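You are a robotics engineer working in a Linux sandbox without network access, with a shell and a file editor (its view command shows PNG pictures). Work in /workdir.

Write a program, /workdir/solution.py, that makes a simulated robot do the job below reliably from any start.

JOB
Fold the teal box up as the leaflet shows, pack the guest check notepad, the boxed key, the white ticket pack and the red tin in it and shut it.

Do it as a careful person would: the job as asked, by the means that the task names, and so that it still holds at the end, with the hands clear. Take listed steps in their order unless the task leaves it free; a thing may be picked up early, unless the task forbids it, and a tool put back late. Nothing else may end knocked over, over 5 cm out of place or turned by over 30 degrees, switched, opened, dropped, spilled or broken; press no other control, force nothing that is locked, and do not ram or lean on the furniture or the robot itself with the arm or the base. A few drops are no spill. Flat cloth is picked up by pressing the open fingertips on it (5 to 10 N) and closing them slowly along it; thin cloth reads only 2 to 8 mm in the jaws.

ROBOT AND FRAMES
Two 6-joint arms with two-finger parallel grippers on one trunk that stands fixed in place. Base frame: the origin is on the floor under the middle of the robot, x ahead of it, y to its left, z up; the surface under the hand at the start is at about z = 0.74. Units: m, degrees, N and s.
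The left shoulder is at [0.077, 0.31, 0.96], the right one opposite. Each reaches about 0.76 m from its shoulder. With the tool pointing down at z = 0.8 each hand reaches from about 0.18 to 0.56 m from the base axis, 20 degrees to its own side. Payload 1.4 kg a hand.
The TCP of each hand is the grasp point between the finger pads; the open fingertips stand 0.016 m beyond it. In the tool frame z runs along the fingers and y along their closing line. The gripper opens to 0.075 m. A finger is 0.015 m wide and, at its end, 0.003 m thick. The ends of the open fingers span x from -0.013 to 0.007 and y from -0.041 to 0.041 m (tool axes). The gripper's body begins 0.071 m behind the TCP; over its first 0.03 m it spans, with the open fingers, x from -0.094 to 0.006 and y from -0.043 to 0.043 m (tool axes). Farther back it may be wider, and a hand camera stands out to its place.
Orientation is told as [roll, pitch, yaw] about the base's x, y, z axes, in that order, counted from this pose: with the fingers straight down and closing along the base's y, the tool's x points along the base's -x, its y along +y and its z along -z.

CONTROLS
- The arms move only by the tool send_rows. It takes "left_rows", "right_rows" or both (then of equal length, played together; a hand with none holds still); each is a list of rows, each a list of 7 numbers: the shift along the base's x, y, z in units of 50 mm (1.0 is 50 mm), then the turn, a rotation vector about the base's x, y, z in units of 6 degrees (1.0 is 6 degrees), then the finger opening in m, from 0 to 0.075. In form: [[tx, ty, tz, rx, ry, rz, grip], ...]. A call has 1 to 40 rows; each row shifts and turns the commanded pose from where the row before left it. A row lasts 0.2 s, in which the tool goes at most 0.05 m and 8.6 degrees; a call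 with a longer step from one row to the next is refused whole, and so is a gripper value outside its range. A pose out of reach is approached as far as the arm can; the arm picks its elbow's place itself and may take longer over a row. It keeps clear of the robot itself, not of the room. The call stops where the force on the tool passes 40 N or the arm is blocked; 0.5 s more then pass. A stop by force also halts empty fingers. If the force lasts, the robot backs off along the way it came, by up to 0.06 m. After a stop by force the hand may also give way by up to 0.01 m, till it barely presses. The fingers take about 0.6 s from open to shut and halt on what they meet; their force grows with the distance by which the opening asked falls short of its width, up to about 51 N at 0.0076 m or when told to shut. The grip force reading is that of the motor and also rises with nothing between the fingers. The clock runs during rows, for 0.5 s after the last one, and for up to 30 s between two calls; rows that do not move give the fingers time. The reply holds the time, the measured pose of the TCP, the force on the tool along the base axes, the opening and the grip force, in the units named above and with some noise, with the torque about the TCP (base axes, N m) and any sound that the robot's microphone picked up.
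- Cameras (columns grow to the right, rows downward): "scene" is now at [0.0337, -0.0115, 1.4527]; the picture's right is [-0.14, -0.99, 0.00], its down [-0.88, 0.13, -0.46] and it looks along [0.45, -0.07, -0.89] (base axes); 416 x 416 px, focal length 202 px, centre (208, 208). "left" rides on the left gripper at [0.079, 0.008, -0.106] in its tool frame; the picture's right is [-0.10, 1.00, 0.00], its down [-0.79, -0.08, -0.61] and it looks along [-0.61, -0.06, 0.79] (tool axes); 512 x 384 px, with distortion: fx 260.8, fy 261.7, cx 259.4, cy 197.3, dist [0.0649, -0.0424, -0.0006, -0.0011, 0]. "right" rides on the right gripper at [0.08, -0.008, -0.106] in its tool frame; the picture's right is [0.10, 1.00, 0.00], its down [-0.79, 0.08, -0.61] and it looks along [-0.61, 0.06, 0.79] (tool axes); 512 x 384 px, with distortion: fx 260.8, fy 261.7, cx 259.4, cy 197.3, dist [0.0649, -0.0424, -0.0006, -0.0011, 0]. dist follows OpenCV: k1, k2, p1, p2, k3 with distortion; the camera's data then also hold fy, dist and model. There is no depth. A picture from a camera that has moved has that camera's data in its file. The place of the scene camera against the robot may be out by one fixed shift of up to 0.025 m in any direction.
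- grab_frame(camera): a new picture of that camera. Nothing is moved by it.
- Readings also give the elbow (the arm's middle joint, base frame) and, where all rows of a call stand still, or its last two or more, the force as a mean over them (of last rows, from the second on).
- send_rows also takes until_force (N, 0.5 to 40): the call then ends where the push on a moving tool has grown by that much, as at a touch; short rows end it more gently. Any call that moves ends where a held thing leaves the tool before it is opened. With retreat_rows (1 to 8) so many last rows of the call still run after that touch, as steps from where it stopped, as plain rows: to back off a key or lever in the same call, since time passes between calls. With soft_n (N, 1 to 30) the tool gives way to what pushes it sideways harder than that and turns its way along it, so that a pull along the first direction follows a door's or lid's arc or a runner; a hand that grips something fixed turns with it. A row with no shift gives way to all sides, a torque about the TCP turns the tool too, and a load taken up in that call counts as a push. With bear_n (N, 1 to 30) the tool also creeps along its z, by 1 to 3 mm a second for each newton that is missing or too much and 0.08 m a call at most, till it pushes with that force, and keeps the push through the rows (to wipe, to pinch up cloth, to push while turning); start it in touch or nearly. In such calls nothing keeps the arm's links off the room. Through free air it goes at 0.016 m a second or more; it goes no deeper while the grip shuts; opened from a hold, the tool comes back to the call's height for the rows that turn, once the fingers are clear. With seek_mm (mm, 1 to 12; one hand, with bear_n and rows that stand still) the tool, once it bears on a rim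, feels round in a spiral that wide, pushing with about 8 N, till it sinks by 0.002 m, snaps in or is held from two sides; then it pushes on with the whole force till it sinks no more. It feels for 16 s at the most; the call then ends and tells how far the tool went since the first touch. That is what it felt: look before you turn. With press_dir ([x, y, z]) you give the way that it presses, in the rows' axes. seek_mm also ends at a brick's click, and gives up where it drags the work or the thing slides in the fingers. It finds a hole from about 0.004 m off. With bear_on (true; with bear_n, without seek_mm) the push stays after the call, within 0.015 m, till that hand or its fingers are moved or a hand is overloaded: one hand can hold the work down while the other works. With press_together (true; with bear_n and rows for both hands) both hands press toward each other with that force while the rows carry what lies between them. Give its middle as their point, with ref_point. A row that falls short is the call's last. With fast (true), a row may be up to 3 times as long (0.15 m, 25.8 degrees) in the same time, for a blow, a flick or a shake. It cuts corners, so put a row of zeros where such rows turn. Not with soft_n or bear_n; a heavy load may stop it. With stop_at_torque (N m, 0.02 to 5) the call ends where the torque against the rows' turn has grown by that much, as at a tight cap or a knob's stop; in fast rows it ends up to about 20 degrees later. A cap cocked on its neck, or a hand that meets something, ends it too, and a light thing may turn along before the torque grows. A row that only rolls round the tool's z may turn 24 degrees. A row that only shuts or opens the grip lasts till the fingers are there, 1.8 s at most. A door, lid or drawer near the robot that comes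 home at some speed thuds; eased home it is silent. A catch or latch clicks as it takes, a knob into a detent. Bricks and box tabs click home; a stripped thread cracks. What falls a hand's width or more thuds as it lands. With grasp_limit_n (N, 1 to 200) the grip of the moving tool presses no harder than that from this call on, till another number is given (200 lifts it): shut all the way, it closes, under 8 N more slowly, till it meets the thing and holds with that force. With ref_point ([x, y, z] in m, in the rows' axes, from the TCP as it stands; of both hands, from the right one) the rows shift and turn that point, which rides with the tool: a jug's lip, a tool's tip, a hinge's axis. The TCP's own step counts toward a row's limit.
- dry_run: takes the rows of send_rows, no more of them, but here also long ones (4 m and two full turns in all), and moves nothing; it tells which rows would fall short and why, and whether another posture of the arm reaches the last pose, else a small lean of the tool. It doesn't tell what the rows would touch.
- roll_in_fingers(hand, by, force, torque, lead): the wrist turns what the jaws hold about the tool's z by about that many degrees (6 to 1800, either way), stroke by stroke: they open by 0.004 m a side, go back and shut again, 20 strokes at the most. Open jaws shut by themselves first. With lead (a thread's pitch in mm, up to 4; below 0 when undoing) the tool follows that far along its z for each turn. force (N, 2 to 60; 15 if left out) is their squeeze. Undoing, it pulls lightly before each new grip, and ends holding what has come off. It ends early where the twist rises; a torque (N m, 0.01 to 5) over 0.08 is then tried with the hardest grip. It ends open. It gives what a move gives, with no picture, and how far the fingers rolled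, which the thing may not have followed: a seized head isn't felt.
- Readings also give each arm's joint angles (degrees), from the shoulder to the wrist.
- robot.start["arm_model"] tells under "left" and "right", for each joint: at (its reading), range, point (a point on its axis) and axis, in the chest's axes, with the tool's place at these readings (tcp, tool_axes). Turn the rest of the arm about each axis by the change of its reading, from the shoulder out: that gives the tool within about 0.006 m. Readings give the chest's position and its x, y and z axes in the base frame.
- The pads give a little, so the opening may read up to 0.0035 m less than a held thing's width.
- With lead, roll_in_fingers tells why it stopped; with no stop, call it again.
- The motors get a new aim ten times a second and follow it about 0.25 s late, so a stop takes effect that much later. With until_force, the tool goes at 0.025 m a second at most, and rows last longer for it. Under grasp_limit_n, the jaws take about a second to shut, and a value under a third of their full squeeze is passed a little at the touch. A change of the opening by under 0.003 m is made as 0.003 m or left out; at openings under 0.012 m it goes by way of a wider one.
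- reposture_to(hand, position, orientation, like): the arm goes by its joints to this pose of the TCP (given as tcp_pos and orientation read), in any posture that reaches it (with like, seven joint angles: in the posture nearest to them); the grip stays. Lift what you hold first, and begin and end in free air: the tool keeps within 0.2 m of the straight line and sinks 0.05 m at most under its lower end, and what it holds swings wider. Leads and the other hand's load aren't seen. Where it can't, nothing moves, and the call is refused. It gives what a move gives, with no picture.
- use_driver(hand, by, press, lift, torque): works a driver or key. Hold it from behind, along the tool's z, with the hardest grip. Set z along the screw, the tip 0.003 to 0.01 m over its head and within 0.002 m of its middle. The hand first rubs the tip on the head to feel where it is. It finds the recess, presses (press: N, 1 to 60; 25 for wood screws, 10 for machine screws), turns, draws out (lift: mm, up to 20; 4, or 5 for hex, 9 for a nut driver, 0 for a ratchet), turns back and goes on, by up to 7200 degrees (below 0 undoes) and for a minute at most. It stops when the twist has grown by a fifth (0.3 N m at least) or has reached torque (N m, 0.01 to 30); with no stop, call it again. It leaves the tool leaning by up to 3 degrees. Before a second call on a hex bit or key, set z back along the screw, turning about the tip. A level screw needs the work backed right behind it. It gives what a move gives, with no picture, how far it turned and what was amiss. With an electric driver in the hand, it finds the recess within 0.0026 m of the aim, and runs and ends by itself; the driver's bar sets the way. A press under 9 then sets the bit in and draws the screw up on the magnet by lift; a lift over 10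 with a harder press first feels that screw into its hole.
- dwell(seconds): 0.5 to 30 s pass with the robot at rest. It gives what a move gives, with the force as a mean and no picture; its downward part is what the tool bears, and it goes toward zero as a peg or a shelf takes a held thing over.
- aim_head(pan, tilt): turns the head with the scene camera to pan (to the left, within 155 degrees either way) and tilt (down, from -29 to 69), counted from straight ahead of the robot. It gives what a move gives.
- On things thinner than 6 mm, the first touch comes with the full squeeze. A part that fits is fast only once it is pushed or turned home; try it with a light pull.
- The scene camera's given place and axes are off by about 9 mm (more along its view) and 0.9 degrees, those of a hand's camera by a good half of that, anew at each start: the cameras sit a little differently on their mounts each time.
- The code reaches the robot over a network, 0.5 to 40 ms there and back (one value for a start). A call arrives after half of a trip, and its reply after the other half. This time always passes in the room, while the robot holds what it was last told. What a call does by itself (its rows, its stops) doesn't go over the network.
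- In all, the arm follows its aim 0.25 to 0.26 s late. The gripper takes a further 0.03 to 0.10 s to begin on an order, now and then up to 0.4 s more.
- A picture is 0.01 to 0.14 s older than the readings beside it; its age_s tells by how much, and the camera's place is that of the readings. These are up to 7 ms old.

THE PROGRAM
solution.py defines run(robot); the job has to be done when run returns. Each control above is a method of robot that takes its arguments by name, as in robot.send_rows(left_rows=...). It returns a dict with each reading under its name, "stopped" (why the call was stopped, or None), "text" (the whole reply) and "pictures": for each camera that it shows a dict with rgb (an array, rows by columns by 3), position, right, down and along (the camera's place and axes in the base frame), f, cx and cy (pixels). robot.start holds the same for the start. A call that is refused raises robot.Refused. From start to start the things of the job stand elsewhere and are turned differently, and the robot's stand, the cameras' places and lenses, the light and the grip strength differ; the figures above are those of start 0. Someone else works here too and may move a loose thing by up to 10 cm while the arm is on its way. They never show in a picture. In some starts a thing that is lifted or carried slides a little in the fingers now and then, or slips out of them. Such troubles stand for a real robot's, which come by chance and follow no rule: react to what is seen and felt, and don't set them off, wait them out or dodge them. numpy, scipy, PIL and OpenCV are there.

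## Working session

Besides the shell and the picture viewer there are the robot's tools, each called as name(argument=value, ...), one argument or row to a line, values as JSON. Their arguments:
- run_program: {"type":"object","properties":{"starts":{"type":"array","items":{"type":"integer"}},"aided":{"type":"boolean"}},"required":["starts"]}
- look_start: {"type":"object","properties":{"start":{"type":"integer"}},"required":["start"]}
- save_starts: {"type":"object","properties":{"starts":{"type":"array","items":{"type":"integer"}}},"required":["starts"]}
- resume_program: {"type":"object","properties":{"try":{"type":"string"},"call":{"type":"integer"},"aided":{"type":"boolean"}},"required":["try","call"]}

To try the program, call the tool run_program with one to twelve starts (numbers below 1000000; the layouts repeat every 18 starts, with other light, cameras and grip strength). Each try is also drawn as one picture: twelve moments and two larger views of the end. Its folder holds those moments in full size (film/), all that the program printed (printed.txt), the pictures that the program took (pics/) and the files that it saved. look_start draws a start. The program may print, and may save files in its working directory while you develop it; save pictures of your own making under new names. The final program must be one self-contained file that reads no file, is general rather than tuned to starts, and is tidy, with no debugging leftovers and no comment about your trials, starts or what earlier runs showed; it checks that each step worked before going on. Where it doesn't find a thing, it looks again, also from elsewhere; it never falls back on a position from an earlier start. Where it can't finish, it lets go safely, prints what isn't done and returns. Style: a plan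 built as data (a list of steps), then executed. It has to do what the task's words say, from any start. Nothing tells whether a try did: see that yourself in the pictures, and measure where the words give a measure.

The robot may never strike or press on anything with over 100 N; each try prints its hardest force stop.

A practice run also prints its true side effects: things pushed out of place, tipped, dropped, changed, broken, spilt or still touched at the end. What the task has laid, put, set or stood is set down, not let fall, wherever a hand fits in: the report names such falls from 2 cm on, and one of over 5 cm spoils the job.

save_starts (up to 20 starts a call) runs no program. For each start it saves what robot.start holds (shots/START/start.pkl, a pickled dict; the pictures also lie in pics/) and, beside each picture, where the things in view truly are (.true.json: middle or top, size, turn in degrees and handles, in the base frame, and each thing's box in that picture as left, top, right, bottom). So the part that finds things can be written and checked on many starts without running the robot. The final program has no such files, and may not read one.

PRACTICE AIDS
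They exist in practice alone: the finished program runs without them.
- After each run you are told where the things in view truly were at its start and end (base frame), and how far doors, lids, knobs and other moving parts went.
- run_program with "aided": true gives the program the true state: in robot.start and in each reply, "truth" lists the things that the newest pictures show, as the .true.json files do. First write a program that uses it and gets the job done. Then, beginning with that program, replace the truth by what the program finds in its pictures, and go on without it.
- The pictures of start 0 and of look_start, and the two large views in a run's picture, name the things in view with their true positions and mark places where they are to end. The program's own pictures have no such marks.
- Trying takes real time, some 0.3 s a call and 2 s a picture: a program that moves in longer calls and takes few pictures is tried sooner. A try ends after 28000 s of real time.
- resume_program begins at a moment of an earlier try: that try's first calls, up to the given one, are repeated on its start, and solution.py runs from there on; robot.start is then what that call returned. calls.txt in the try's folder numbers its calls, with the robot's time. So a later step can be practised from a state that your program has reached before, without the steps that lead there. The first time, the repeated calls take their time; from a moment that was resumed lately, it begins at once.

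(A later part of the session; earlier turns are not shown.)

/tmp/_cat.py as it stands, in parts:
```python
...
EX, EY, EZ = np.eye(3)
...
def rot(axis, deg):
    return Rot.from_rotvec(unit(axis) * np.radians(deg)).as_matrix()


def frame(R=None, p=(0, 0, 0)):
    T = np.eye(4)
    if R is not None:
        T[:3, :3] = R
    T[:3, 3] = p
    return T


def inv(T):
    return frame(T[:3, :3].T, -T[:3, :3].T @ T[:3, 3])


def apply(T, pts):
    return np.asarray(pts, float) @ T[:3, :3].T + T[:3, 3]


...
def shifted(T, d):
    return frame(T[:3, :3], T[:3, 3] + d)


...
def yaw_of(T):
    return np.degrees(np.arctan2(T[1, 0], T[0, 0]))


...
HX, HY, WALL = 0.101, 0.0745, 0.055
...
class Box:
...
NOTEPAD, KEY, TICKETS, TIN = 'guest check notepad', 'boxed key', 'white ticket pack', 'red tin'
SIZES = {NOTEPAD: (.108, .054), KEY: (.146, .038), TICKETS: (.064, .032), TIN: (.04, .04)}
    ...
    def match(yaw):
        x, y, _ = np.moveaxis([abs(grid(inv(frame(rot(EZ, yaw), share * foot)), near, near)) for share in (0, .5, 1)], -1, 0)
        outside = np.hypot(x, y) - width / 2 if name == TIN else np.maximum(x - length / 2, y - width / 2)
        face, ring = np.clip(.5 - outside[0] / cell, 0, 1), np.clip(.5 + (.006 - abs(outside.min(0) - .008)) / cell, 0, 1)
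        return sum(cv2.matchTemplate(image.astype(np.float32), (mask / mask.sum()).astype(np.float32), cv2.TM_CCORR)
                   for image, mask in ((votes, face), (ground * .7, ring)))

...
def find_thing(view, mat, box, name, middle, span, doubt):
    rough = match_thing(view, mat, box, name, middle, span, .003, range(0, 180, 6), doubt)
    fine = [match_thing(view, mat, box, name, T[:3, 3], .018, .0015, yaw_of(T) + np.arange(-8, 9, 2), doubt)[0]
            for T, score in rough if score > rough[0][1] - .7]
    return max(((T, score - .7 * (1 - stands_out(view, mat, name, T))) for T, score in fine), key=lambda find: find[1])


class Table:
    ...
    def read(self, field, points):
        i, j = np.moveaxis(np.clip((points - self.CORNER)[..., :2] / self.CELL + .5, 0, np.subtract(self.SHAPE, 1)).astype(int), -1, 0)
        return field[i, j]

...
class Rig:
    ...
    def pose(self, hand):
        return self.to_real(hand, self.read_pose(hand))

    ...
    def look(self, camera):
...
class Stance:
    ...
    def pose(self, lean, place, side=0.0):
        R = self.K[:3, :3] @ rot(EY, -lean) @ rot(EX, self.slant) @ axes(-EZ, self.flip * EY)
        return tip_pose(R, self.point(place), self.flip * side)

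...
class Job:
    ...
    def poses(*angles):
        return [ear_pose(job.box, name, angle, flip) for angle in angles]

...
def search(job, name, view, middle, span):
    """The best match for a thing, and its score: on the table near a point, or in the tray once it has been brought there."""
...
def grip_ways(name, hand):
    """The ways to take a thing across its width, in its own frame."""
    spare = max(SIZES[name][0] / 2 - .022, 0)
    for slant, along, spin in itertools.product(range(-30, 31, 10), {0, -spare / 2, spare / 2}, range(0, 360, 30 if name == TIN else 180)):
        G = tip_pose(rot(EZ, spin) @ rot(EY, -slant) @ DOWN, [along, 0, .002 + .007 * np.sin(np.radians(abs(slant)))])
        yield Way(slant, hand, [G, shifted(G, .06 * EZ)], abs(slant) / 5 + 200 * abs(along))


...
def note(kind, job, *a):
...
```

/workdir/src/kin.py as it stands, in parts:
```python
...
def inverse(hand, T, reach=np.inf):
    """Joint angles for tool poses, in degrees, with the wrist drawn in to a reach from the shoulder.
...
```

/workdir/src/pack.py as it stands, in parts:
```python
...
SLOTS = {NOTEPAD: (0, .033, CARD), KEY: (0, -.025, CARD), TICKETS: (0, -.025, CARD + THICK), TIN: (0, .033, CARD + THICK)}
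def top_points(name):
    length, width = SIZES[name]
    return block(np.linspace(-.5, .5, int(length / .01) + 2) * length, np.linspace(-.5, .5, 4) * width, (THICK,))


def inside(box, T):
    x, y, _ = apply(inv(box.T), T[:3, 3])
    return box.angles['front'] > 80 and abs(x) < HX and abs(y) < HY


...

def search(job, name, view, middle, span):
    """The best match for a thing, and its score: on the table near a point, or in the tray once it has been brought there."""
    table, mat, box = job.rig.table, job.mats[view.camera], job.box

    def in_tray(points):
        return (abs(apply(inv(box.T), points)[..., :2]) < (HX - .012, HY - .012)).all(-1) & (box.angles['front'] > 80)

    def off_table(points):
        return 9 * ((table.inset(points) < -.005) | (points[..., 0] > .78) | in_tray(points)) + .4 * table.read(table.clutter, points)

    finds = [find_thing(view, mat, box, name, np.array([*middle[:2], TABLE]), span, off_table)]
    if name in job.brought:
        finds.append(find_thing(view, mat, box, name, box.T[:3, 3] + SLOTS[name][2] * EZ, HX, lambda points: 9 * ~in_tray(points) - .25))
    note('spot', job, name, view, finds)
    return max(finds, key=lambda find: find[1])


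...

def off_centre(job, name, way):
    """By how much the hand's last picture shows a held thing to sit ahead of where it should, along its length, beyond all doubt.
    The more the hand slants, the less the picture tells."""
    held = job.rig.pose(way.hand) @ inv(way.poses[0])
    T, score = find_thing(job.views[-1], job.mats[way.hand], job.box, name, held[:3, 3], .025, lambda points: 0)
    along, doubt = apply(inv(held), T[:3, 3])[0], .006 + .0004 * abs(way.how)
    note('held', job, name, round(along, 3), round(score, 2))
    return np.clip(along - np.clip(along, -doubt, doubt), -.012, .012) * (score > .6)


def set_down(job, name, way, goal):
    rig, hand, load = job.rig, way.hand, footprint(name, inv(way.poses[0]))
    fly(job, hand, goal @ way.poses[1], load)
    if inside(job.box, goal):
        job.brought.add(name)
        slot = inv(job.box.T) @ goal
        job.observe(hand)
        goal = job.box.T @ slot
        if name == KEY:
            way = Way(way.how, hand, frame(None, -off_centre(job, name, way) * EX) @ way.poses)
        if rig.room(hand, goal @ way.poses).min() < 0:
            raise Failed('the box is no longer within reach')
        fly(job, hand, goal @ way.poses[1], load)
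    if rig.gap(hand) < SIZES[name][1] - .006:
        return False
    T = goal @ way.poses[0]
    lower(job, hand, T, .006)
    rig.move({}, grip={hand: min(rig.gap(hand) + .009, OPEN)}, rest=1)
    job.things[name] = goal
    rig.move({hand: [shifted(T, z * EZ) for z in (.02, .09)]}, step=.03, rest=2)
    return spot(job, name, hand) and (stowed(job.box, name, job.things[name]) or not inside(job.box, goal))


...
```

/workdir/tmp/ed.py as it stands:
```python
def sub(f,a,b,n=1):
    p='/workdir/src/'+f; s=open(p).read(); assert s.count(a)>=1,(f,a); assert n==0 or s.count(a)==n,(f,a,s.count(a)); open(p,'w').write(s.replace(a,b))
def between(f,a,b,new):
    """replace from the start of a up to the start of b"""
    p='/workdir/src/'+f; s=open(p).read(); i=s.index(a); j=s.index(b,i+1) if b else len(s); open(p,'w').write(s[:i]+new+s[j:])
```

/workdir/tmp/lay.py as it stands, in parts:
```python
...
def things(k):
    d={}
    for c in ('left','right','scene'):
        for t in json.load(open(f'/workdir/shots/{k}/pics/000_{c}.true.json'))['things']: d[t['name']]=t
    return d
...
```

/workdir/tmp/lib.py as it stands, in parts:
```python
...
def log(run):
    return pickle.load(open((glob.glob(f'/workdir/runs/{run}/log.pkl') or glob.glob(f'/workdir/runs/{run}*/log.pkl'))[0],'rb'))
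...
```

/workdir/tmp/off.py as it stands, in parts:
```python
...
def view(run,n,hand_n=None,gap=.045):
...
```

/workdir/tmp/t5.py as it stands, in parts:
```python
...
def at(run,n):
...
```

```bash
cd /workdir && cat > tmp/u2.py <<'E'
from t5 import *
import glob,os
rows=[]
for d in sorted(glob.glob('runs/09[7-9]_*')+glob.glob('runs/10[02]_*')):
    try: txt=open(d+'/dev.txt').read().splitlines()
    except: continue
    run=os.path.basename(d)
    for i,l in enumerate(txt):
        m=re.match(r'#(\d+)\s+held boxed key (\S+) (\S+)',l)
        if not m: continue
        carry=next((x for x in txt[i::-1] if 'carry boxed key' in x),None)
        c=re.search(r'key (\w+) (-?\d+) cost (\S+).*-> \((.*)\)',carry)
        n=int(m[1])
        try: job=at(run,n)
        except Exception as e: print(run,e); continue
        L=log(run); r=L[n-1]
        job.rig.robot.grab_frame=lambda camera,r=r: r
        hand=c[1]; view=job.rig.look(hand)
        slant=int(c[2]); cost=float(c[3]); gyaw=float(c[4].split(',')[2])
        best=None
        for way in grip_ways(KEY,hand):
            if way.how==slant and abs(way.cost-cost)<.1:
                held=job.rig.pose(hand)@inv(way.poses[0])
                tilt=np.degrees(np.arccos(held[2,2])); dy=abs((yaw_of(held)-gyaw+180)%360-180)
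                s=tilt+dy+100*np.linalg.norm(held[:2,3]-list(map(float,c[4].split(',')[:2])))
                if best is None or s<best[0]: best=(s,held)
        held=best[1]
        T,score=find_thing(view,job.mats[hand],job.box,KEY,held[:3,3],.07,lambda p:9*(abs(apply(inv(held),p)[...,1])>.025))
        e=apply(inv(held),T[:3,3])
        print(run,n,'slant',slant,'old',m[2],m[3],'wide',(1000*e).round(),round(score,2),'dyaw',round((yaw_of(T)-yaw_of(held)+90)%180-90),flush=True)
E
OMP_NUM_THREADS=1 timeout 560 python3 tmp/u2.py
```

```text
097_start1039 667 slant 0 old -0.0 0.81 wide [-0.  0.  0.] 0.81 dyaw -3
097_start1040 611 slant 0 old -0.009 0.81 wide [-9. -1.  0.] 0.81 dyaw 0
097_start1041 588 slant 10 old -0.0 0.87 wide [-0. -3. -0.] 0.87 dyaw -3
097_start1042 578 slant 30 old -0.012 0.65 wide [-12.  -5.  -0.] 0.65 dyaw -7
097_start1043 614 slant 30 old -0.013 0.66 wide [-13.  -2.  -0.] 0.66 dyaw -3
097_start1044 743 slant 30 old 0.003 0.48 wide [  3. -11.   0.] 0.48 dyaw -17
097_start1057 619 slant 0 old -0.009 0.8 wide [-9.  3.  0.] 0.8 dyaw 0
097_start1058 576 slant 0 old -0.012 0.84 wide [-12.  -1.  -0.] 0.84 dyaw -2
097_start1059 566 slant 10 old -0.001 0.9 wide [-1. -3. -0.] 0.9 dyaw -4
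097_start1060 555 slant -20 old -0.004 0.83 wide [-4. -1. -0.] 0.83 dyaw 0
097_start1064 667 slant 20 old -0.001 0.73 wide [-1. -3. -0.] 0.73 dyaw -3
097_start1071 723 slant 10 old -0.002 0.84 wide [-2. -2. -0.] 0.84 dyaw -3
098_start1072 635 slant 20 old -0.009 0.7 wide [-9. -2. -0.] 0.7 dyaw -3
098_start1073 666 slant 30 old -0.01 0.65 wide [-10.   4.  -0.] 0.65 dyaw 6
098_start1074 644 slant 0 old 0.017 0.8 wide [17. -3.  0.] 0.8 dyaw -4
098_start1075 636 slant 0 old -0.0 0.85 wide [-0. -1. -0.] 0.85 dyaw -3
098_start1076 652 slant 0 old -0.002 0.87 wide [-2. -1.  0.] 0.87 dyaw -3
098_start1077 587 slant 0 old -0.008 0.66 wide [-8. -2. -0.] 0.66 dyaw -2
098_start1078 500 slant 30 old -0.009 0.64 wide [-9. -4. -0.] 0.64 dyaw -4
098_start1079 567 slant 30 old -0.01 0.74 wide [-10.  -1.  -0.] 0.74 dyaw 0
098_start1080 774 slant 20 old -0.01 0.84 wide [-10.  -3.  -0.] 0.84 dyaw -3
098_start1081 641 slant 30 old -0.014 0.52 wide [-14.  -7.   0.] 0.52 dyaw -9
098_start1082 636 slant 20 old 0.007 0.68 wide [ 7. -3.  0.] 0.68 dyaw 0
099_start1080 670 slant 30 old -0.005 0.69 wide [-5. -4. -0.] 0.69 dyaw -1
099_start1083 628 slant 30 old -0.025 0.66 wide [-25.  -3.  -0.] 0.66 dyaw -3
099_start1084 568 slant 30 old -0.012 0.66 wide [-12.  -0.  -0.] 0.66 dyaw 3
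099_start1085 621 slant -10 old 0.004 0.78 wide [ 4. -2. -0.] 0.78 dyaw -4
099_start1086 657 slant -10 old 0.012 0.79 wide [12. -3.  0.] 0.79 dyaw 0
099_start1088 554 slant 30 old -0.018 0.64 wide [-18.  -4.  -0.] 0.64 dyaw -2
099_start1089 620 slant 30 old -0.014 0.61 wide [-14.  -5.  -0.] 0.61 dyaw -7
099_start1096 613 slant 30 old -0.013 0.67 wide [-13.  -5.  -0.] 0.67 dyaw -8
099_start1098 592 slant 30 old -0.009 0.62 wide [-9.  5. -0.] 0.62 dyaw 8
099_start1100 687 slant -10 old -0.027 0.26 wide [-27.   1.  -0.] 0.26 dyaw 0
099_start1100 720 slant 30 old -0.011 0.74 wide [-11.  -1.  -0.] 0.74 dyaw -1
099_start1101 611 slant 0 old -0.003 0.77 wide [-3. -3.  0.] 0.77 dyaw -1
100_start1103 667 slant -10 old -0.007 0.75 wide [-7. -1. -0.] 0.75 dyaw -1
100_start1104 758 slant -10 old -0.005 0.87 wide [-5. -1.  0.] 0.87 dyaw -1
100_start1105 671 slant 0 old 0.001 0.88 wide [ 1. -2.  0.] 0.88 dyaw -1
100_start1106 590 slant 30 old -0.03 0.58 wide [-30.  -5.  -0.] 0.58 dyaw -3
100_start1107 623 slant 20 old 0.048 0.3 wide [63. 25. -0.] 0.34 dyaw 41
100_start1107 649 slant 10 old 0.011 0.72 wide [11. -1.  0.] 0.72 dyaw -2
100_start1110 613 slant 30 old -0.014 0.64 wide [-14.  -4.  -0.] 0.64 dyaw -2
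100_start1111 582 slant 0 old -0.002 0.83 wide [-2. -2. -0.] 0.83 dyaw -3
100_start1113 567 slant 10 old -0.001 0.83 wide [-1. -1.  0.] 0.83 dyaw -4
100_start1114 540 slant 30 old 0.045 0.27 wide [76. 24.  0.] 0.34 dyaw 29
100_start1114 553 slant 30 old -0.014 0.65 wide [-14.  -6.  -0.] 0.65 dyaw -7
100_start1117 604 slant 0 old -0.003 0.89 wide [-3. -0.  0.] 0.89 dyaw -2
100_start1118 603 slant 20 old -0.005 0.86 wide [-5. -1. -0.] 0.86 dyaw -1
100_start1123 639 slant 0 old -0.0 0.84 wide [-0. -1. -0.] 0.84 dyaw -4
102_start3000 666 slant 30 old -0.015 0.62 wide [-15.   3.  -0.] 0.62 dyaw 6
102_start3001 724 slant 0 old 0.0 0.83 wide [0. 0. 0.] 0.83 dyaw -3
102_start3002 592 slant 0 old 0.005 0.87 wide [ 5. -2. -0.] 0.87 dyaw -4
102_start3003 567 slant 10 old -0.002 0.84 wide [-2. -1. -0.] 0.84 dyaw -4
102_start3004 574 slant 30 old -0.011 0.63 wide [-11.  -2.  -0.] 0.63 dyaw -2
102_start3005 541 slant 30 old -0.01 0.62 wide [-10.  -6.  -0.] 0.62 dyaw -8
102_start3006 567 slant 30 old -0.014 -0.1 wide [-14.   6.  -0.] -0.1 dyaw 11
102_start3007 611 slant 0 old 0.04 0.7 wide [55. -5.  0.] 0.81 dyaw 1
102_start3008 607 slant 20 old -0.006 0.7 wide [-6. -4. -0.] 0.7 dyaw -3
102_start3009 595 slant 30 old -0.011 0.77 wide [-11.  -1.  -0.] 0.77 dyaw -2
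102_start3010 538 slant 30 old -0.002 0.81 wide [-2. -1. -0.] 0.81 dyaw 0
102_start3011 641 slant 0 old -0.009 0.78 wide [-9.  0.  0.] 0.78 dyaw 1
```

```bash
cd /workdir && cat > tmp/u3.py <<'E'
from t5 import *
import copy,glob,os
def on_rim(view, mat, box, name, side):
    length = SIZES[name][0]
    tilt=np.degrees(np.arcsin(WALL/(length-.012)))
    ramp = box.T @ frame(rot(EY, -side*tilt), (side*HX, 0, WALL)) @ frame(None, -side*(length/2-.012)*EX)
    tilted=copy.copy(view); tilted.T=inv(ramp)@view.T
    T,score=find_thing(tilted,mat,box.at(inv(ramp)@box.T),name,np.zeros(3),.045,lambda p:9*(abs(p[...,0])>.025)-.25)
    return ramp@T,score
def test(run,n,name):
    job=at(run,n); L=log(run); r=L[n-1]
    job.rig.robot.grab_frame=lambda camera,r=r: r
    cam=r['args']['camera']; view=job.rig.look(cam); job.brought.add(name)
    t=time.time()
    T,s=search(job,name,view,job.things[name][:3,3],.12)
    out=[(T,s)]+[on_rim(view,job.mats[cam],job.box,name,side) for side in (-1,1)]
    print(run,n,cam,name[:9],*[f'{(1000*apply(inv(job.box.T),T[:3,3])).round()} {(yaw_of(T)-yaw_of(job.box.T)+90)%180-90:.0f} {s:.2f} |' for T,s in out],f'{time.time()-t:.1f}',flush=True)
for n in (617,619,622,624): test('102_start3007',n,KEY)
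for d in sorted(glob.glob('runs/102*')):
    run=os.path.basename(d)
    for l in open(d+'/dev.txt'):
        m=re.match(r'#(\d+)\s+spot (boxed key|guest check notepad) (\w+) \(.*\(',l)
        if m: test(run,int(m[1]),m[2])
E
OMP_NUM_THREADS=1 timeout 560 python3 tmp/u3.py
```

```text
102_start3007 617 right boxed key [ 58. -26.   2.] 1 1.31 | [-23. -29.  20.] 2 0.11 | [ 56. -27.  35.] 0 1.40 | 0.4
102_start3007 619 scene boxed key [ 80. -49.   2.] -19 1.46 | [-23. -11.  20.] -24 0.31 | [ 60. -21.  37.] -4 1.51 | 0.3
102_start3007 622 right boxed key [ 88. -18.   2.] 7 1.05 | [-44. -58.  29.] -17 0.35 | [ 52. -23.  33.] -4 0.94 | 0.5
102_start3007 624 scene boxed key [ 71. -47.   2.] -17 1.42 | [-23. -12.  20.] -26 0.09 | [ 55. -23.  34.] -2 1.45 | 0.3
102_start3000 654 right guest che [ 1. 33.  2.] 2 1.59 | [-47.  31.  17.] 2 0.85 | [47. 34. 17.] 2 0.33 | 0.4
102_start3000 672 right boxed key [ -6. -25.   2.] 2 1.24 | [-23. -23.  20.] -2 0.86 | [ 23. -22.  20.] 4 0.61 | 0.5
102_start3001 712 right guest che [-1. 30.  2.] 1 1.65 | [-47.  30.  17.] 2 0.84 | [47. 33. 17.] 2 0.52 | 0.4
102_start3001 730 right boxed key [ -4. -28.   2.] 1 1.41 | [-23. -30.  20.] 2 1.08 | [ 23. -28.  20.] 0 0.78 | 0.4
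102_start3002 552 right guest che [ 3. 31.  2.] -1 1.36 | [-78. -61.  39.] -77 0.40 | [47. 33. 17.] 2 -0.00 | 0.4
102_start3002 598 right boxed key [ -3. -26.   2.] 1 1.36 | [-23. -30.  20.] 4 1.02 | [ 23. -26.  20.] 2 0.77 | 0.4
102_start3003 555 right guest che [-3. 31.  2.] 1 1.34 | [-47.  30.  17.] 2 0.87 | [ 86. -46.  45.] -55 0.49 | 0.4
102_start3003 573 right boxed key [ -4. -26.   2.] 1 1.14 | [-23. -29.  20.] 4 0.90 | [ 23. -26.  20.] 0 0.77 | 0.5
102_start3004 562 right guest che [ 3. 30.  2.] 1 1.58 | [-47.  33.  17.] -5 0.39 | [47. 30. 17.] 0 0.12 | 0.4
102_start3004 580 right boxed key [ -8. -29.   2.] -1 1.06 | [-23. -28.  20.] 0 0.72 | [ 23. -27.  20.] 2 0.55 | 0.5
102_start3005 529 right guest che [ 1. 35.  2.] 1 1.74 | [-47.  33.  17.] 5 0.87 | [ 86. -40.  45.] -52 0.43 | 0.4
102_start3005 547 right boxed key [ -9. -24.   2.] -2 1.04 | [-23. -24.  20.] 0 0.84 | [ 23. -33.  20.] -17 0.51 | 0.5
102_start3006 555 right guest che [-5. 32.  2.] 1 1.65 | [-47.  32.  17.] 0 0.91 | [ 86. -37.  45.] 2 0.49 | 0.4
102_start3006 573 right boxed key [ -3. -27.   2.] -2 1.14 | [-23. -25.  20.] -2 0.62 | [ 23. -24.  20.] 2 0.59 | 0.5
102_start3007 586 right guest che [ 2. 32.  2.] 1 1.53 | [-47.  31.  17.] 2 0.92 | [47. 36. 17.] 5 0.49 | 0.4
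102_start3007 617 right boxed key [ 58. -26.   2.] 1 1.31 | [-23. -29.  20.] 2 0.11 | [ 56. -27.  35.] 0 1.40 | 0.5
102_start3007 619 scene boxed key [ 80. -49.   2.] -19 1.46 | [-23. -11.  20.] -24 0.31 | [ 60. -21.  37.] -4 1.51 | 0.4
102_start3007 622 right boxed key [ 88. -18.   2.] 7 1.05 | [-44. -58.  29.] -17 0.35 | [ 52. -23.  33.] -4 0.94 | 0.5
102_start3007 624 scene boxed key [ 71. -47.   2.] -17 1.42 | [-23. -12.  20.] -26 0.09 | [ 55. -23.  34.] -2 1.45 | 0.4
102_start3008 595 right guest che [ 0. 34.  2.] 0 1.35 | [-47.  37.  17.] -2 0.35 | [ 86. -54.  45.] -68 0.17 | 0.4
102_start3008 613 right boxed key [ -8. -27.   2.] 0 1.13 | [-23. -30.  20.] 4 0.89 | [ 23. -30.  20.] -4 0.68 | 0.5
102_start3009 556 right guest che [-6. 35.  2.] -1 1.47 | [-47.  34.  17.] 2 0.93 | [ 86. -37.  45.] 0 0.51 | 0.4
102_start3009 601 right boxed key [ -8. -27.   2.] -0 1.12 | [-23. -29.  20.] 2 0.80 | [ 23. -33.  20.] -13 0.55 | 0.5
102_start3010 526 right guest che [ 2. 31.  2.] 1 1.25 | [-86. -61.  45.] -75 0.17 | [47. 12. 17.] -46 0.62 | 0.4
102_start3010 544 right boxed key [ -1. -27.   2.] -2 1.17 | [-23. -25.  20.] -2 0.74 | [ 23. -34.  20.] -13 0.59 | 0.5
102_start3011 612 scene guest che [ 85. 369.   0.] -22 1.58 | [-86.  18.  45.] -17 -0.36 | [ 85. -46.  44.] 85 -0.50 | 0.5
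102_start3011 615 right guest che [ 88. 373.   0.] -22 1.35 | [-86. -61.  45.] -10 0.25 | [ 47. -62.  17.] -10 0.25 | 0.8
102_start3011 628 right guest che [-12.  33.   2.] -0 1.25 | [-47.  33.  17.] 2 1.00 | [ 86. -38.  45.] -12 0.43 | 0.4
102_start3011 647 right boxed key [ -6. -25.   2.] 2 1.26 | [-23. -27.  20.] 4 0.94 | [ 23. -22.  20.] 4 0.77 | 0.4
```

```bash
cd /workdir && sed -n 120,200p src/dev.py; cat src/e_slip.py; grep -n "" runs/102_start3011/dev.txt | grep -A25 "STEP 12" | cut -c1-200
```

```text
        say(' nudge', a[0], where(job.box.T))
    elif kind == 'failed':
        say('FAILED', a[0] if isinstance(a[0], Failed) else traceback.format_exc())
        print(len(LOG), end=' ')
    else:
        say(' ', kind, *a)


def trace(job, s, tag, look=False):
    rig = job.rig
    g = rig.gap('right')
    tips = np.r_[s.tip(rig, -g / 2), s.tip(rig, g / 2)] * 1000
    F = s.K[:3, :3].T @ rig.force('right')
    text = f"   {s.name} {tag} {tips.round().astype(int)} lean {s.lean(rig):.1f} gap {g * 1000:.1f} {rig.reply['right_grip_force']} F {F.round().astype(int)} {rig.torque('right') @ s.K[:3, 1]:.2f} "
    if look and LOOKING and TRUE:
        rig.call('grab_frame', camera='right')
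        t = true_box()
        text += ' '.join(f'{n}:{a:.0f}' for n, a in t.angles.items() if abs(a - job.box.angles[n]) > 4) + ' ' + where(t.T if STATE['shift'] is None else STATE['shift'] @ t.T)
    if tag != 'prying':
        say(text)


def steps(job, first=None, last=None):
    for k in range(STATE['step'] if first is None else first, len(PLAN) if last is None else last + 1):
        what, step, arguments = PLAN[k]
        STATE['step'] = k
        say(f'STEP {k} {what}', f"t={job.rig.reply['clock']:.0f}")
        carry_out(job, step, arguments)
    print('done', len(LOG))


def main(job):
    steps(job)


def run(robot):
    global JOB
    job = JOB = Job(robot)
    if RESUME:
        import zlib
        r = pickle.loads(zlib.decompress(base64.b64decode(RESUME)))
        restore(job, r)
        LOG.extend({'control': 'none', 'text': ''} for _ in range(r['n']))
    try:
        main(job)
    except Failed as e:
        print('STOPPED in step', STATE['step'], e)
        say('STOPPED', e)
    except Exception:
        print(traceback.format_exc(limit=-3))
        say(traceback.format_exc())
    finally:
        snapshot()
        say('END', f"t={job.rig.reply['clock']:.0f}", job.rig.reply.get('stops so far'))
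        pickle.dump(LOG, open('log.pkl', 'wb'))


import os
_fly = fly
DROPS = dict(SLIPS)


def fly(job, hand, T, **options):
    rig = job.rig
    caller = sys._getframe(1)
    name = caller.f_locals.get('name')
    if caller.f_code.co_name == 'set_down' and inside(job.box, T) and name in DROPS:
        y = DROPS.pop(name)
        rims = rim_points(job.box)
        track = np.array(rig.route(hand, T, TABLE + .07))[:, :2, 3]
        near = np.linalg.norm(rims[:, None, :2] - track, axis=2).min(1) < .13
        way = rig.route(hand, T, rims[near, 2].max(initial=TABLE + .025) + .05)
        way = [blend(a, b, s) for a, b in zip(way, way[1:]) for s in (.25, .5, .75, 1)]
        k = next((k for k, P in enumerate(way) if apply(inv(job.box.T), P[:3, 3])[1] < y), len(way) - 1)
        rig.move({hand: way[:k + 1][::-4][::-1]}, step=.048, turn=8.4, rest=1)
        say('INJECT', name, apply(inv(job.box.T), rig.pose(hand)[:3, 3]))
        rig.move({}, grip={hand: OPEN}, rest=2)
        rig.move({}, grip={hand: 0}, rest=3)
        rig.look('scene')
    _fly(job, hand, T, **options)
193:#574 STEP 12 lay the box ready t=973
194:#574  arrange lay_ready (0.438,-0.337,21) worth 8.8 best 9.3 (0.435,-0.360,25) gain 0.2
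195:#574 STEP 13 pack the guest check notepad t=973
196:#576   see (0.438,-0.337,21) shares [0.69]  
197:#577   spot guest check notepad scene (0.521,0.139,12) 1.59 
198:#577  carry guest check notepad right 30 cost 9.2 room 99 merit -19.4 (0.521,0.139,12) -> (0.426,-0.306,21)
199:#578   ! stop ['travel', 'fly', 'approach'] stopped in row 33 (right hand): the force on the tool passed its limit at 40 N (the readings are from after th []
200:#579 FAILED an arm was stopped on its way: stopped in row 33 (right hand): the force on the tool passed its limit at 40 N (the readings are from after the stop); the commanded pose is now the meas
201:#583   see (0.438,-0.337,21) shares [0.69]  
202:#584   see (0.438,-0.337,21) shares [0.7]  
203:#585   spot guest check notepad scene (0.523,0.141,10) 1.60 
204:#585  carry guest check notepad left 10 cost 2.0 room 99 merit 30.5 (0.523,0.141,10) -> (0.390,0.040,0)
205:#587   spot guest check notepad left (0.519,0.139,12) 1.26 
206:#597   spot guest check notepad left (0.389,0.037,0) 1.38 
207:#597  carry guest check notepad right 10 cost 2.0 room 99 merit 10.0 (0.389,0.037,0) -> (0.427,-0.306,21)
208:#600   spot guest check notepad right (0.395,0.041,-2) 1.46 
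209:#605   ! stop ['travel', 'fly', 'set_down'] stopped in row 6 (right hand): the held thing left the tool; the commanded pose is now the measured one []
210:#605   heard thud
211:#609   see right (0.438,-0.336,20) shares [0.64]  
212:#612   spot guest check notepad scene (0.390,0.040,-2) 1.58 (0.378,-0.424,114) 0.02 
213:#613   see (0.438,-0.337,20) shares [0.7]  
214:#613  carry guest check notepad right 10 cost 2.0 room 99 merit 10.0 (0.390,0.040,-2) -> (0.426,-0.306,20)
215:#615   spot guest check notepad right (0.392,0.043,-2) 1.36 (0.501,-0.253,56) 0.45 
216:#622   see right (0.438,-0.336,20) shares [0.61]  
217:#628   spot guest check notepad right (0.563,-0.340,14) 0.32 (0.415,-0.309,20) 1.25 
218:#628 STEP 14 pack the boxed key t=1071
```

```bash
cd /workdir && cat > tmp/u1.py <<'E'
from t5 import *
L=log('102_start3011')
for n in range(577,583):
    r=L[n-1]
    print(n,r['control'],r['clock'],r['right_tcp_pos'],r['right_orientation'],'F',r['right_contact_force'],'T',r['right_wrist_torque'],r['right_joint angles'],r['right_elbow'],r.get('heard'),r['stopped'], len(r['args'].get('right_rows',[])))
r=L[577]
rows=np.array(r['args']['right_rows'])
job=at('102_start3011',577); T=job.rig.aim['right']
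for k,row in enumerate(rows):
    T=frame(Rot.from_rotvec(row[3:6]*6,degrees=True).as_matrix()@T[:3,:3],T[:3,3]+row[:3]*.05)
    print(k+1,T[:3,3],inverse('right',T).round(1))
print(r['text'])
E
python3 tmp/u1.py; cat src/kin.py src/body.py
```

```text
577 grab_frame 980.0 [0.2401, -0.4745, 1.0005] [-0.2, -6.1, -34.2] F [0.8, 0.6, -0.3] T [-0.04, 0.02, 0.03] [-43.1, -0.6, 0.0, 99.8, 74.8, 89.3, -8.8] [0.073, -0.3121, 1.2239]  None 0
578 send_rows 987.9 [0.4765, 0.1461, 0.8273] [6.9, -32.4, 4.7] F [-1.3, -1.7, 1.4] T [-0.01, 0.14, 0.03] [49.0, 72.4, 0.0, 27.8, 50.8, 106.6, 38.0] [0.238, -0.095, 1.0399]  stopped in row 33 (right hand): the force on the tool passed its limit at 40 N (the readings are from after the stop); the commanded pose is now the measured one 33
579 reposture_to 988.6 [0.4699, 0.1396, 0.8107] [4.8, -30.6, 5.9] F [-5.1, -6.1, -2.6] T [0.0, 0.0, 0.02] [49.1, 72.8, 0.0, 30.2, 50.6, 106.6, 37.9] [0.2378, -0.0939, 1.0381]  None 0
580 send_rows 990.0 [0.4715, 0.1398, 0.8149] [5.2, -30.9, 5.7] F [3.1, 5.1, -0.3] T [-0.04, 0.01, -0.02] [48.9, 72.1, 0.0, 30.6, 50.2, 106.5, 37.8] [0.2379, -0.0949, 1.0411]  None 3
581 send_rows 991.3 [0.4592, 0.1369, 0.8881] [6.4, -31.8, 5.1] F [-5.5, -7.8, -0.9] T [0.02, -0.03, -0.01] [49.7, 65.5, 0.0, 27.3, 59.1, 106.7, 38.5] [0.229, -0.1019, 1.0689]  None 4
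582 send_rows 997.4 [0.2379, -0.4711, 0.9989] [-0.4, -6.2, -34.3] F [1.2, -0.7, 0.0] T [0.0, -0.01, 0.03] [-42.8, -1.6, 0.0, 101.1, 74.3, 89.5, -8.4] [0.069, -0.3092, 1.2241]  None 28
1 [ 0.271 -0.497  1.002] [-42.3   4.8  93.7  72.4  89.2  -7.8]
2 [ 0.303 -0.516  1.002] [-41.1  10.7  87.   70.7  89.2  -7. ]
3 [ 0.336 -0.531  1.   ] [-39.6  16.1  80.9  68.9  89.3  -6.1]
4 [ 0.368 -0.54   0.996] [-37.6  21.   75.4  67.2  89.6  -5. ]
5 [ 0.4   -0.543  0.99 ] [-35.2  25.5  70.5  65.4  89.9  -3.7]
6 [ 0.433 -0.539  0.984] [-32.3  29.5  66.3  63.7  90.4  -2.2]
7 [ 0.465 -0.528  0.978] [-29.   33.1  62.6  61.9  91.   -0.5]
8 [ 0.496 -0.509  0.97 ] [-25.1  36.2  59.7  60.1  91.7   1.5]
9 [ 0.526 -0.482  0.963] [-20.8  38.9  57.3  58.3  92.5   3.6]
10 [ 0.552 -0.447  0.956] [-16.1  41.1  55.5  56.4  93.5   6. ]
11 [ 0.564 -0.426  0.953] [-13.4  41.9  55.1  55.4  94.    7.3]
12 [ 0.575 -0.405  0.95 ] [-10.8  43.   54.1  54.7  94.5   8.6]
13 [ 0.584 -0.38   0.947] [-7.9 43.6 54.  53.7 95.1 10. ]
14 [ 0.593 -0.354  0.944] [-5.  44.6 53.1 53.  95.7 11.4]
15 [ 0.599 -0.326  0.943] [-1.8 45.  52.8 52.4 96.3 13. ]
16 [ 0.605 -0.297  0.941] [ 1.3 46.  51.6 52.2 97.  14.5]
17 [ 0.607 -0.265  0.942] [ 4.7 46.3 51.  52.  97.7 16.2]
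18 [ 0.608 -0.233  0.942] [ 8.1 47.3 49.4 52.3 98.4 17.8]
19 [ 0.605 -0.199  0.942] [11.7 47.6 49.1 52.1 99.1 19.7]
20 [ 0.602 -0.165  0.942] [15.3 48.6 47.4 52.5 99.9 21.4]
21 [ 0.594 -0.128  0.943] [ 19.2  48.7  47.3  52.3 100.7  23.3]
22 [ 0.585 -0.092  0.943] [ 23.1  49.7  45.5  52.9 101.5  25.2]
23 [ 0.57  -0.055  0.943] [ 27.2  49.7  45.5  52.7 102.4  27.3]
24 [ 0.555 -0.018  0.943] [ 31.3  50.9  43.5  53.4 103.2  29.2]
25 [0.534 0.018 0.943] [ 35.7  50.8  43.7  53.2 104.1  31.4]
26 [0.512 0.054 0.944] [ 40.1  52.1  41.4  54.2 105.1  33.5]
27 [0.489 0.094 0.937] [ 44.6  55.8  36.3  55.9 106.   35.7]
28 [0.467 0.134 0.93 ] [ 49.1  63.5  23.   61.7 106.9  37.8]
29 [0.474 0.143 0.899] [ 49.1  67.1  23.   58.  106.9  37.8]
30 [0.48  0.15  0.867] [ 49.1  70.9  23.   54.2 106.9  37.8]
31 [0.486 0.157 0.835] [ 49.1  74.5  23.2  49.9 106.9  37.8]
32 [0.486 0.157 0.835] [ 49.1  74.5  23.2  49.9 106.9  37.8]
33 [0.486 0.157 0.835] [ 49.1  74.5  23.2  49.9 106.9  37.8]
clock: 987.9
left_tcp_pos: [0.2417, 0.4609, 1.0014]
left_orientation: [-0.8, -3.3, 26.3]
left_contact_force: [-0.5, -0.3, 0.0]
left_mean force: [0.0, 0.32, 0.47]
left_wrist_torque: [0.01, 0.0, -0.01]
left_finger_gap: 0.0
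left_grip_force: 41.3
left_joint angles: [-40.2, 0.3, 0.0, 98.9, 77.8, 88.4, -13.8]
left_elbow: [0.0761, 0.3141, 1.224]
right_tcp_pos: [0.4765, 0.1461, 0.8273]
right_orientation: [6.9, -32.4, 4.7]
right_contact_force: [-1.3, -1.7, 1.4]
right_mean force: [-13.86, -15.35, 6.48]
right_wrist_torque: [-0.01, 0.14, 0.03]
right_finger_gap: 0.0744
right_grip_force: 0.1
right_joint angles: [49.0, 72.4, 0.0, 27.8, 50.8, 106.6, 38.0]
right_elbow: [0.238, -0.095, 1.0399]
right joints allow a turn about the tool's z of: [80.0, -10.0]
chest position: [-0.0001, -0.0001, 0.96]
chest axes: [[1.0, 0.0, 0.0001], [0.0, 1.0, 0.0], [-0.0001, 0.0, 1.0]]
head pan, tilt: [-9.9, 59.9]
stops so far: 1, the hardest at 40 N
stopped in row 33 (right hand): the force on the tool passed its limit at 40 N (the readings are from after the stop); the commanded pose is now the measured one
import contextlib
import copy
import functools
import itertools
import re

import numpy as np
import cv2
from scipy import ndimage
from scipy.optimize import least_squares
from scipy.spatial import ConvexHull
from scipy.spatial.transform import Rotation as Rot

HANDS = ('left', 'right')
SIDE = {'left': 1.0, 'right': -1.0}
DOWN = np.diag([-1.0, 1.0, -1.0])
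EX, EY, EZ = np.eye(3)
TABLE = 0.74


def unit(v):
    v = np.asarray(v, float)
    return v / np.linalg.norm(v)


def rot(axis, deg):
    return Rot.from_rotvec(unit(axis) * np.radians(deg)).as_matrix()


def frame(R=None, p=(0, 0, 0)):
    T = np.eye(4)
    if R is not None:
        T[:3, :3] = R
    T[:3, 3] = p
    return T


def inv(T):
    return frame(T[:3, :3].T, -T[:3, :3].T @ T[:3, 3])


def apply(T, pts):
    return np.asarray(pts, float) @ T[:3, :3].T + T[:3, 3]


def apply_all(frames, pts):
    """Each of the points in each of the frames."""
    return pts @ np.swapaxes(frames[..., :3, :3], -1, -2) + frames[..., None, :3, 3]


def about(axis, point, deg):
    R = rot(axis, deg)
    return frame(R, np.asarray(point) - R @ point)


def shifted(T, d):
    return frame(T[:3, :3], T[:3, 3] + d)


def turn_between(A, B):
    return np.degrees(Rot.from_matrix(B[:3, :3] @ A[:3, :3].T).as_rotvec())


def blend(A, B, s):
    R = Rot.from_rotvec(np.radians(turn_between(A, B)) * s).as_matrix() @ A[:3, :3]
    return frame(R, A[:3, 3] + s * (B[:3, 3] - A[:3, 3]))


def axes(z, x):
    """Tool axes with the fingers along z and the camera side toward x."""
    z = unit(z)
    x = unit(np.asarray(x, float) - z * np.dot(x, z))
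    return np.column_stack([x, np.cross(z, x), z])


# Arm geometry with the joints, counted from the elbow-square posture, at zero.
UPPER, FORE, WRIST, TCP_FROM_WRIST = 0.264, np.array([0.245, 0.06]), 0.074, np.array([0.044, 0, 0.1663])
REACH = .5145
Q_ZERO = np.array([0, 0, 90, 90, 90, 0.0])
Q_RANGE = np.array([[-148, 173], [-88, 118], [22, 175], [-88, 88], [2, 178], [-118, 118.0]])


def joint_lines(hand):
    s = SIDE[hand]
    points = np.array([[.06, .3 * s, .92], [.08, .3 * s, .96], [.08, .3 * s, 1.224],
                       [.325, .3 * s, 1.284], [.325, .3 * s, 1.21], [.325, .3 * s, 1.21]])
    return points, np.array([-s * EZ, EY, EY, EY, s * EX, s * EZ])


def link_frames(hand, q):
    T, out = np.eye(4), []
    for p, a, d in zip(*joint_lines(hand), np.asarray(q) - Q_ZERO):
        T = T @ about(a, p, d)
        out.append(T)
    return out


def forward(hand, q):
    """Tool poses for joint angles."""
    s = SIDE[hand]
    pan, upper, bend, wrist, roll, spin = np.moveaxis(np.radians(q - Q_ZERO), -1, 0)
    pan, fore, pitch = -s * pan, upper + bend, upper + bend + wrist
    r = .02 + UPPER * np.sin(upper) + FORE[0] * np.cos(fore) + FORE[1] * np.sin(fore) - WRIST * np.sin(pitch)
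    z = .96 + UPPER * np.cos(upper) - FORE[0] * np.sin(fore) + FORE[1] * np.cos(fore) - WRIST * np.cos(pitch)
    T = np.zeros((*np.shape(r), 4, 4)) + frame(DOWN)
    for (i, j), angle in (((0, 1), s * spin), ((1, 2), s * roll), ((2, 0), pitch), ((0, 1), pan)):
        cos, sin = np.cos(angle)[..., None], np.sin(angle)[..., None]
        T[..., i, :], T[..., j, :] = cos * T[..., i, :] - sin * T[..., j, :], sin * T[..., i, :] + cos * T[..., j, :]
    T[..., :3, 3] = np.stack([.06 + r * np.cos(pan), .3 * s + r * np.sin(pan), z], -1) + T[..., :3, :3] @ TCP_FROM_WRIST
    return T


def inverse(hand, T, reach=np.inf):
    """Joint angles for tool poses, in degrees, with the wrist drawn in to a reach from the shoulder.
    Beyond what the arm spans the elbow is given as more than straight."""
    s = SIDE[hand]
    x, y, z = np.moveaxis(T[..., :3, 3] - T[..., :3, :3] @ TCP_FROM_WRIST - [.06, .3 * s, .96], -1, 0)
    pan = np.arctan2(y, x)
    M = np.moveaxis(T[..., :3, :3] @ DOWN, (-2, -1), (0, 1))
    ahead, across = np.cos(pan) * M[0] + np.sin(pan) * M[1], np.cos(pan) * M[1] - np.sin(pan) * M[0]
    pitch, roll, spin = np.arctan2(ahead[2], M[2, 2]), -np.arcsin(np.clip(across[2], -1, 1)), np.arctan2(across[0], across[1])
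    r, z = np.hypot(x, y) - 0.02 + WRIST * np.sin(pitch), z + WRIST * np.cos(pitch)
    d, fore = np.minimum(np.hypot(r, z), reach), np.hypot(*FORE)
    upper = np.arctan2(r, z) - np.arccos(np.clip((UPPER ** 2 + d * d - fore ** 2) / (2 * UPPER * d), -1, 1))
    bend = np.arccos(np.clip((d * d - UPPER ** 2 - fore ** 2) / (2 * UPPER * fore), -1, 1)) - np.arctan2(*FORE)
    bend = bend - 10 * np.maximum(d - UPPER - fore, 0)
    return np.degrees(np.stack([-s * pan, upper, bend, pitch - upper - bend, s * roll, s * spin], -1)) + Q_ZERO


def sag(q):
    """By how many degrees the arm's weight bends its joints beyond what the motors read."""
    upper, _, pitch = np.moveaxis(np.radians(np.cumsum((q - Q_ZERO)[..., 1:4], -1)), -1, 0)
    return np.multiply.outer(np.sin(upper), [0, .84, 0, 0, 0, 0]) - np.multiply.outer(np.sin(pitch), [0, 0, 0, 1.1, 0, 0]) + [0, -.9, .5, 0, 0, 0]


def level(x, y, yaw):
    """A frame that lies on the table."""
    return frame(rot(EZ, yaw), [x, y, TABLE])


def yaw_of(T):
    return np.degrees(np.arctan2(T[1, 0], T[0, 0]))


OPEN, TIP = 0.075, 0.016
FINGER_PARTS = 8
STIFFNESS = np.array([80, 80, 80, 10, 10, 10.0])


def tip_pose(R, point, y=0.0):
    """The tool pose that has the end of the fingers, y off their middle, at a point."""
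    return frame(R, np.asarray(point) - R @ np.array([0, y, TIP]))


def block(xs, ys, zs):
    return np.array([[x, y, z] for x in xs for y in ys for z in zs])


def loaded(hand, T, force, spot=(0, 0, TIP)):
    """The pose to ask for so that the soft arm, standing at T, presses there with a spot of its hand."""
    q = inverse(hand, T)
    nudged = apply_all(forward(hand, q + np.vstack([np.zeros(6), .01 * np.eye(6)])), np.array([spot]))[:, 0]
    give = np.degrees((nudged[1:] - nudged[0]) @ force / np.radians(.01) / STIFFNESS)
    depth = np.linalg.norm((nudged[1:] - nudged[0]).T @ give / .01)
    return forward(hand, q + give / max(1, abs(give).max() / 11, depth / .08)) @ inv(forward(hand, q)) @ T


BEAM = block((-.1, .175), (-.45, .45), (.79, .887))
HAND_EXTREMES = np.vstack([[.084, 0, -.122], block((-.005,), (-.043, .043), (-.016,)),
                           block((-.086, 0), (-.055, .055), (-.06,)), block((-.041,), (-.018, .018), (-.171,))])


def off_trunk(hand, T):
    """By how many millimetres the hand keeps off the beam that carries the arms, and off its own shoulder."""
    x, y, z = np.moveaxis(apply_all(T, HAND_EXTREMES), -1, 0)
    return 1000 * np.minimum(np.maximum(x - .182, z - .887), np.maximum(np.hypot(x - .06, y - .3 * SIDE[hand]) - .088, z - 1.03)).min(-1)


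def joint_room(hand, q, spare):
    """By how many degrees joint angles keep within the arm's limits, or by how many millimetres beyond a spare off the robot itself."""
    limits = np.minimum(q - Q_RANGE[:, 0], Q_RANGE[:, 1] - q).min(-1)
    return np.min([limits, 77 - q[..., 0], 197 - q[..., 2] - abs(q[..., 3]), off_trunk(hand, forward(hand, q)) - spare], 0)


def hand_parts(gap):
    """Corners of the convex parts of a hand, in its tool frame."""
    slices = [(.016, -.005, .003), (0, -.016, .0045), (-.025, -.041, .012), (-.05, -.062, .026), (-.069, -.062, .026)]
    fingers = [np.vstack([block((x, .007), (s * gap / 2, s * (gap / 2 + thick)), (z,)) for z, x, thick in pair])
               for s in (-1, 1) for pair in zip(slices, slices[1:])]
    return fingers + [block((-.094, .007), (-.045, .045), (-.069, -.10)), block((-.08, -.008), (-.036, .036), (-.10, -.2)),
                      block((-.01, .075), (-.012, .012), (-.11, -.135)), block((.062, .102), (-.03, .03), (-.095, -.135))]


def arm_parts(hand, q, gap):
    """Corners of the convex parts of a whole arm, in the base frame."""
    links, (points, _) = link_frames(hand, q), joint_lines(hand)
    shoulder, elbow, wrist, _, hub = (apply(links[j], points[j]) for j in (1, 2, 3, 4, 5))
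    motor = apply(links[3], points[4] + [.07, 0, 0])
    ball = np.vstack([np.eye(3), -np.eye(3), block((-.6, .6), (-.6, .6), (-.6, .6))])
    rods = [np.vstack([a + ball * r, b + ball * r])
            for a, b, r in ((shoulder, elbow, .055), (elbow, wrist, .06), (wrist, hub, .05), (hub, motor, .045))]
    return [apply(forward(hand, q), part) for part in hand_parts(gap)] + rods


HAND_BODY = np.vstack([block((-.094, .007), (-.045, .045), (-.069,)), block((.102,), (-.03, .03), (-.095, -.135)),
                       block((-.08,), (-.036, .036), (-.2,))])


def hand_outline(gap):
    return np.vstack([block((0,), (-gap / 2 - .0025, gap / 2 + .0025), (TIP,)), HAND_BODY])


@functools.lru_cache(None)
def hand_faces(gap):
    return [ConvexHull(part).equations for part in hand_parts(gap)]


def hand_clearance(T, gap, points):
    """About how far the hand keeps from a cloud of points, up to three centimetres."""
    P = apply(inv(T), points)
    P = P[np.linalg.norm(P - [0, 0, -.09], axis=1) < .17]
    return min((P @ E[:, :3].T + E[:, 3]).max(1).min(initial=.03) for E in hand_faces(round(gap, 3)))


def clear_of(points, poses, gap):
    """By how many millimetres the hand keeps off the points, and its body off the table, in all these poses."""
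    return 1000 * min(min(hand_clearance(T, gap, points), apply(T, HAND_BODY)[:, 2].min() - TABLE - .012) for T in poses)


def arms_apart(left_poses, right_poses):
    """For each pose of the left hand, by about how many millimetres that arm keeps off the right one in all its poses."""
    points = np.array([np.vstack(arm_parts('left', q, 0)) for q in inverse('left', np.array(left_poses))])
    faces = [ConvexHull(part).equations for q in inverse('right', np.array(right_poses)) for part in arm_parts('right', q, 0)[FINGER_PARTS:]]
    return 1000 * np.min([(points @ E[:, :3].T + E[:, 3]).max(2).min(1) for E in faces], 0)
```

```bash
cd /workdir && grep -h -c "" runs/09[2-9]*/dev.txt runs/10*/dev.txt | wc -l; grep -H "FAILED" runs/089*/dev.txt runs/09[2-9]*/dev.txt runs/10*/dev.txt | cut -c1-150; grep -H "carry .* merit -[1-9][0-9]" runs/09[2-9]*/dev.txt runs/10*/dev.txt | cut -c6-160
```

```text
77
runs/089_start1023/dev.txt:#570 FAILED the box does not look as it should
runs/092_start1033/dev.txt:#363 FAILED the fingers did not get hold of the inner
runs/092_start1038/dev.txt:#668 FAILED no hand gets at the back wall
runs/097_start1042/dev.txt:#618 FAILED no hand gets at the red tin
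runs/098_start1080/dev.txt:#705 FAILED the guest check notepad did not get into the box
runs/098_start1083/dev.txt:#594 FAILED no hand gets at the guest check notepad
runs/098_start1083/dev.txt:#597 FAILED no hand gets at the guest check notepad
runs/098_start1083/dev.txt:#600 FAILED no hand gets at the guest check notepad
runs/098_start1083/dev.txt:#603 FAILED no hand gets at the guest check notepad
runs/099_start1087/dev.txt:#42 FAILED no hand gets at the boxed key
runs/099_start1087/dev.txt:#44 FAILED no hand gets at the boxed key
runs/099_start1087/dev.txt:#156 FAILED no hand gets at the boxed key
runs/099_start1087/dev.txt:#161 FAILED no hand gets at the boxed key
runs/099_start1087/dev.txt:#166 FAILED no hand gets at the boxed key
runs/099_start1087/dev.txt:#171 FAILED no hand gets at the boxed key
runs/099_start1100/dev.txt:#693 FAILED the box is no longer within reach
runs/100_start1104/dev.txt:#325 FAILED the fingers did not get hold of the inner
runs/102_start3007/dev.txt:#716 FAILED the lid did not stay shut
runs/102_start3007/dev.txt:#721 FAILED the box does not look as it should
runs/102_start3007/dev.txt:#730 FAILED the lid did not come up with the finger
runs/102_start3007/dev.txt:#751 FAILED the box does not look as it should
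runs/102_start3011/dev.txt:#579 FAILED an arm was stopped on its way: stopped in row 33 (right hand): the force on the tool passed its limit at 40 N (
099_start1084/dev.txt:#559  carry boxed key right 30 cost 11.1 room 99 merit -11.0 (0.364,0.230,100) -> (0.443,-0.315,29)
102_start3011/dev.txt:#577  carry guest check notepad right 30 cost 9.2 room 99 merit -19.4 (0.521,0.139,12) -> (0.426,-0.306,21)
```

```bash
cd /workdir && cat > tmp/p1.py <<'E'
import sys; sys.path.insert(0,'tmp')
from ed import *
sub('pack.py','''def search(job, name, view, middle, span):''','''def juts(box, name, T):
    """Whether a long thing in the tray reaches beyond a side wall."""
    return SIZES[name][0] > .1 and inside(box, T) and abs(apply(inv(box.T) @ T, top_points(name))[:, 0]).max() > HX + .01


def propped(view, mat, box, name, T):
    """Where a thing lies that seems to pass through a side wall: that end of it is up on the wall's rim."""
    side, slope = np.sign(apply(inv(box.T), T[:3, 3])[0]), SIZES[name][0] - .012
    rim = box.T @ frame(rot(EY, -side * np.degrees(np.arcsin(WALL / slope))), (side * HX, 0, WALL))
    ramp, view = rim @ frame(None, side * (.012 - SIZES[name][0] / 2) * EX), copy.copy(view)
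    view.T = inv(ramp) @ view.T
    T, _ = find_thing(view, mat, box.at(inv(ramp) @ box.T), name, np.zeros(3), .045, lambda points: 9 * (abs(points[..., 0]) > .025))
    return ramp @ shifted(T, -.005 * EZ)


def search(job, name, view, middle, span):''',1)
sub('pack.py','''        finds.append(find_thing(view, mat, box, name, box.T[:3, 3] + SLOTS[name][2] * EZ, HX, lambda points: 9 * ~in_tray(points) - .25))
''','''        T, score = find_thing(view, mat, box, name, box.T[:3, 3] + SLOTS[name][2] * EZ, HX, lambda points: 9 * ~in_tray(points) - .25)
        finds.append((propped(view, mat, box, name, T) if juts(box, name, T) else T, score))
''',1)
between('pack.py','def off_centre','def set_down','''def slid(job, name, way):
    """How far the hand's last picture shows a held thing to have slid along its length, if that is beyond doubt.
    A slanted hand sees it a little too near."""
    held = job.rig.pose(way.hand) @ inv(way.poses[0])
    T, score = find_thing(job.views[-1], job.mats[way.hand], job.box, name, held[:3, 3], SIZES[name][0] / 2,
                          lambda points: 9 * (abs(apply(inv(held), points)[..., 1]) > .025))
    along = apply(inv(held), T[:3, 3])[0] + .0004 * max(way.how, 0) * np.sign(way.poses[0][0, 2] or 1)
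    note('held', job, name, round(along, 3), round(score, 2))
    return along * (abs(along) > .02 and score > .55)


''')
E
grep -n "def between" -A8 tmp/ed.py; python3 - <<'E'
import sys; sys.path.insert(0,'tmp')
from t5 import *
for w in grip_ways(KEY,'right'):
    if w.how in (30,-30) and w.cost==6: print(w.how, w.poses[0].round(2))
E
```

```text
3:def between(f,a,b,new):
4-    """replace from the start of a up to the start of b"""
5-    p='/workdir/src/'+f; s=open(p).read(); i=s.index(a); j=s.index(b,i+1) if b else len(s); open(p,'w').write(s[:i]+new+s[j:])
-30 [[-0.87  0.   -0.5   0.01]
 [ 0.    1.    0.    0.  ]
 [ 0.5   0.   -0.87  0.02]
 [ 0.    0.    0.    1.  ]]
-30 [[ 0.87 -0.    0.5  -0.01]
 [-0.   -1.   -0.    0.  ]
 [ 0.5   0.   -0.87  0.02]
 [ 0.    0.    0.    1.  ]]
30 [[-0.87  0.    0.5  -0.01]
 [ 0.    1.    0.    0.  ]
 [-0.5   0.   -0.87  0.02]
 [ 0.    0.    0.    1.  ]]
30 [[ 0.87 -0.   -0.5   0.01]
 [-0.   -1.    0.   -0.  ]
 [-0.5   0.   -0.87  0.02]
 [ 0.    0.    0.    1.  ]]
```

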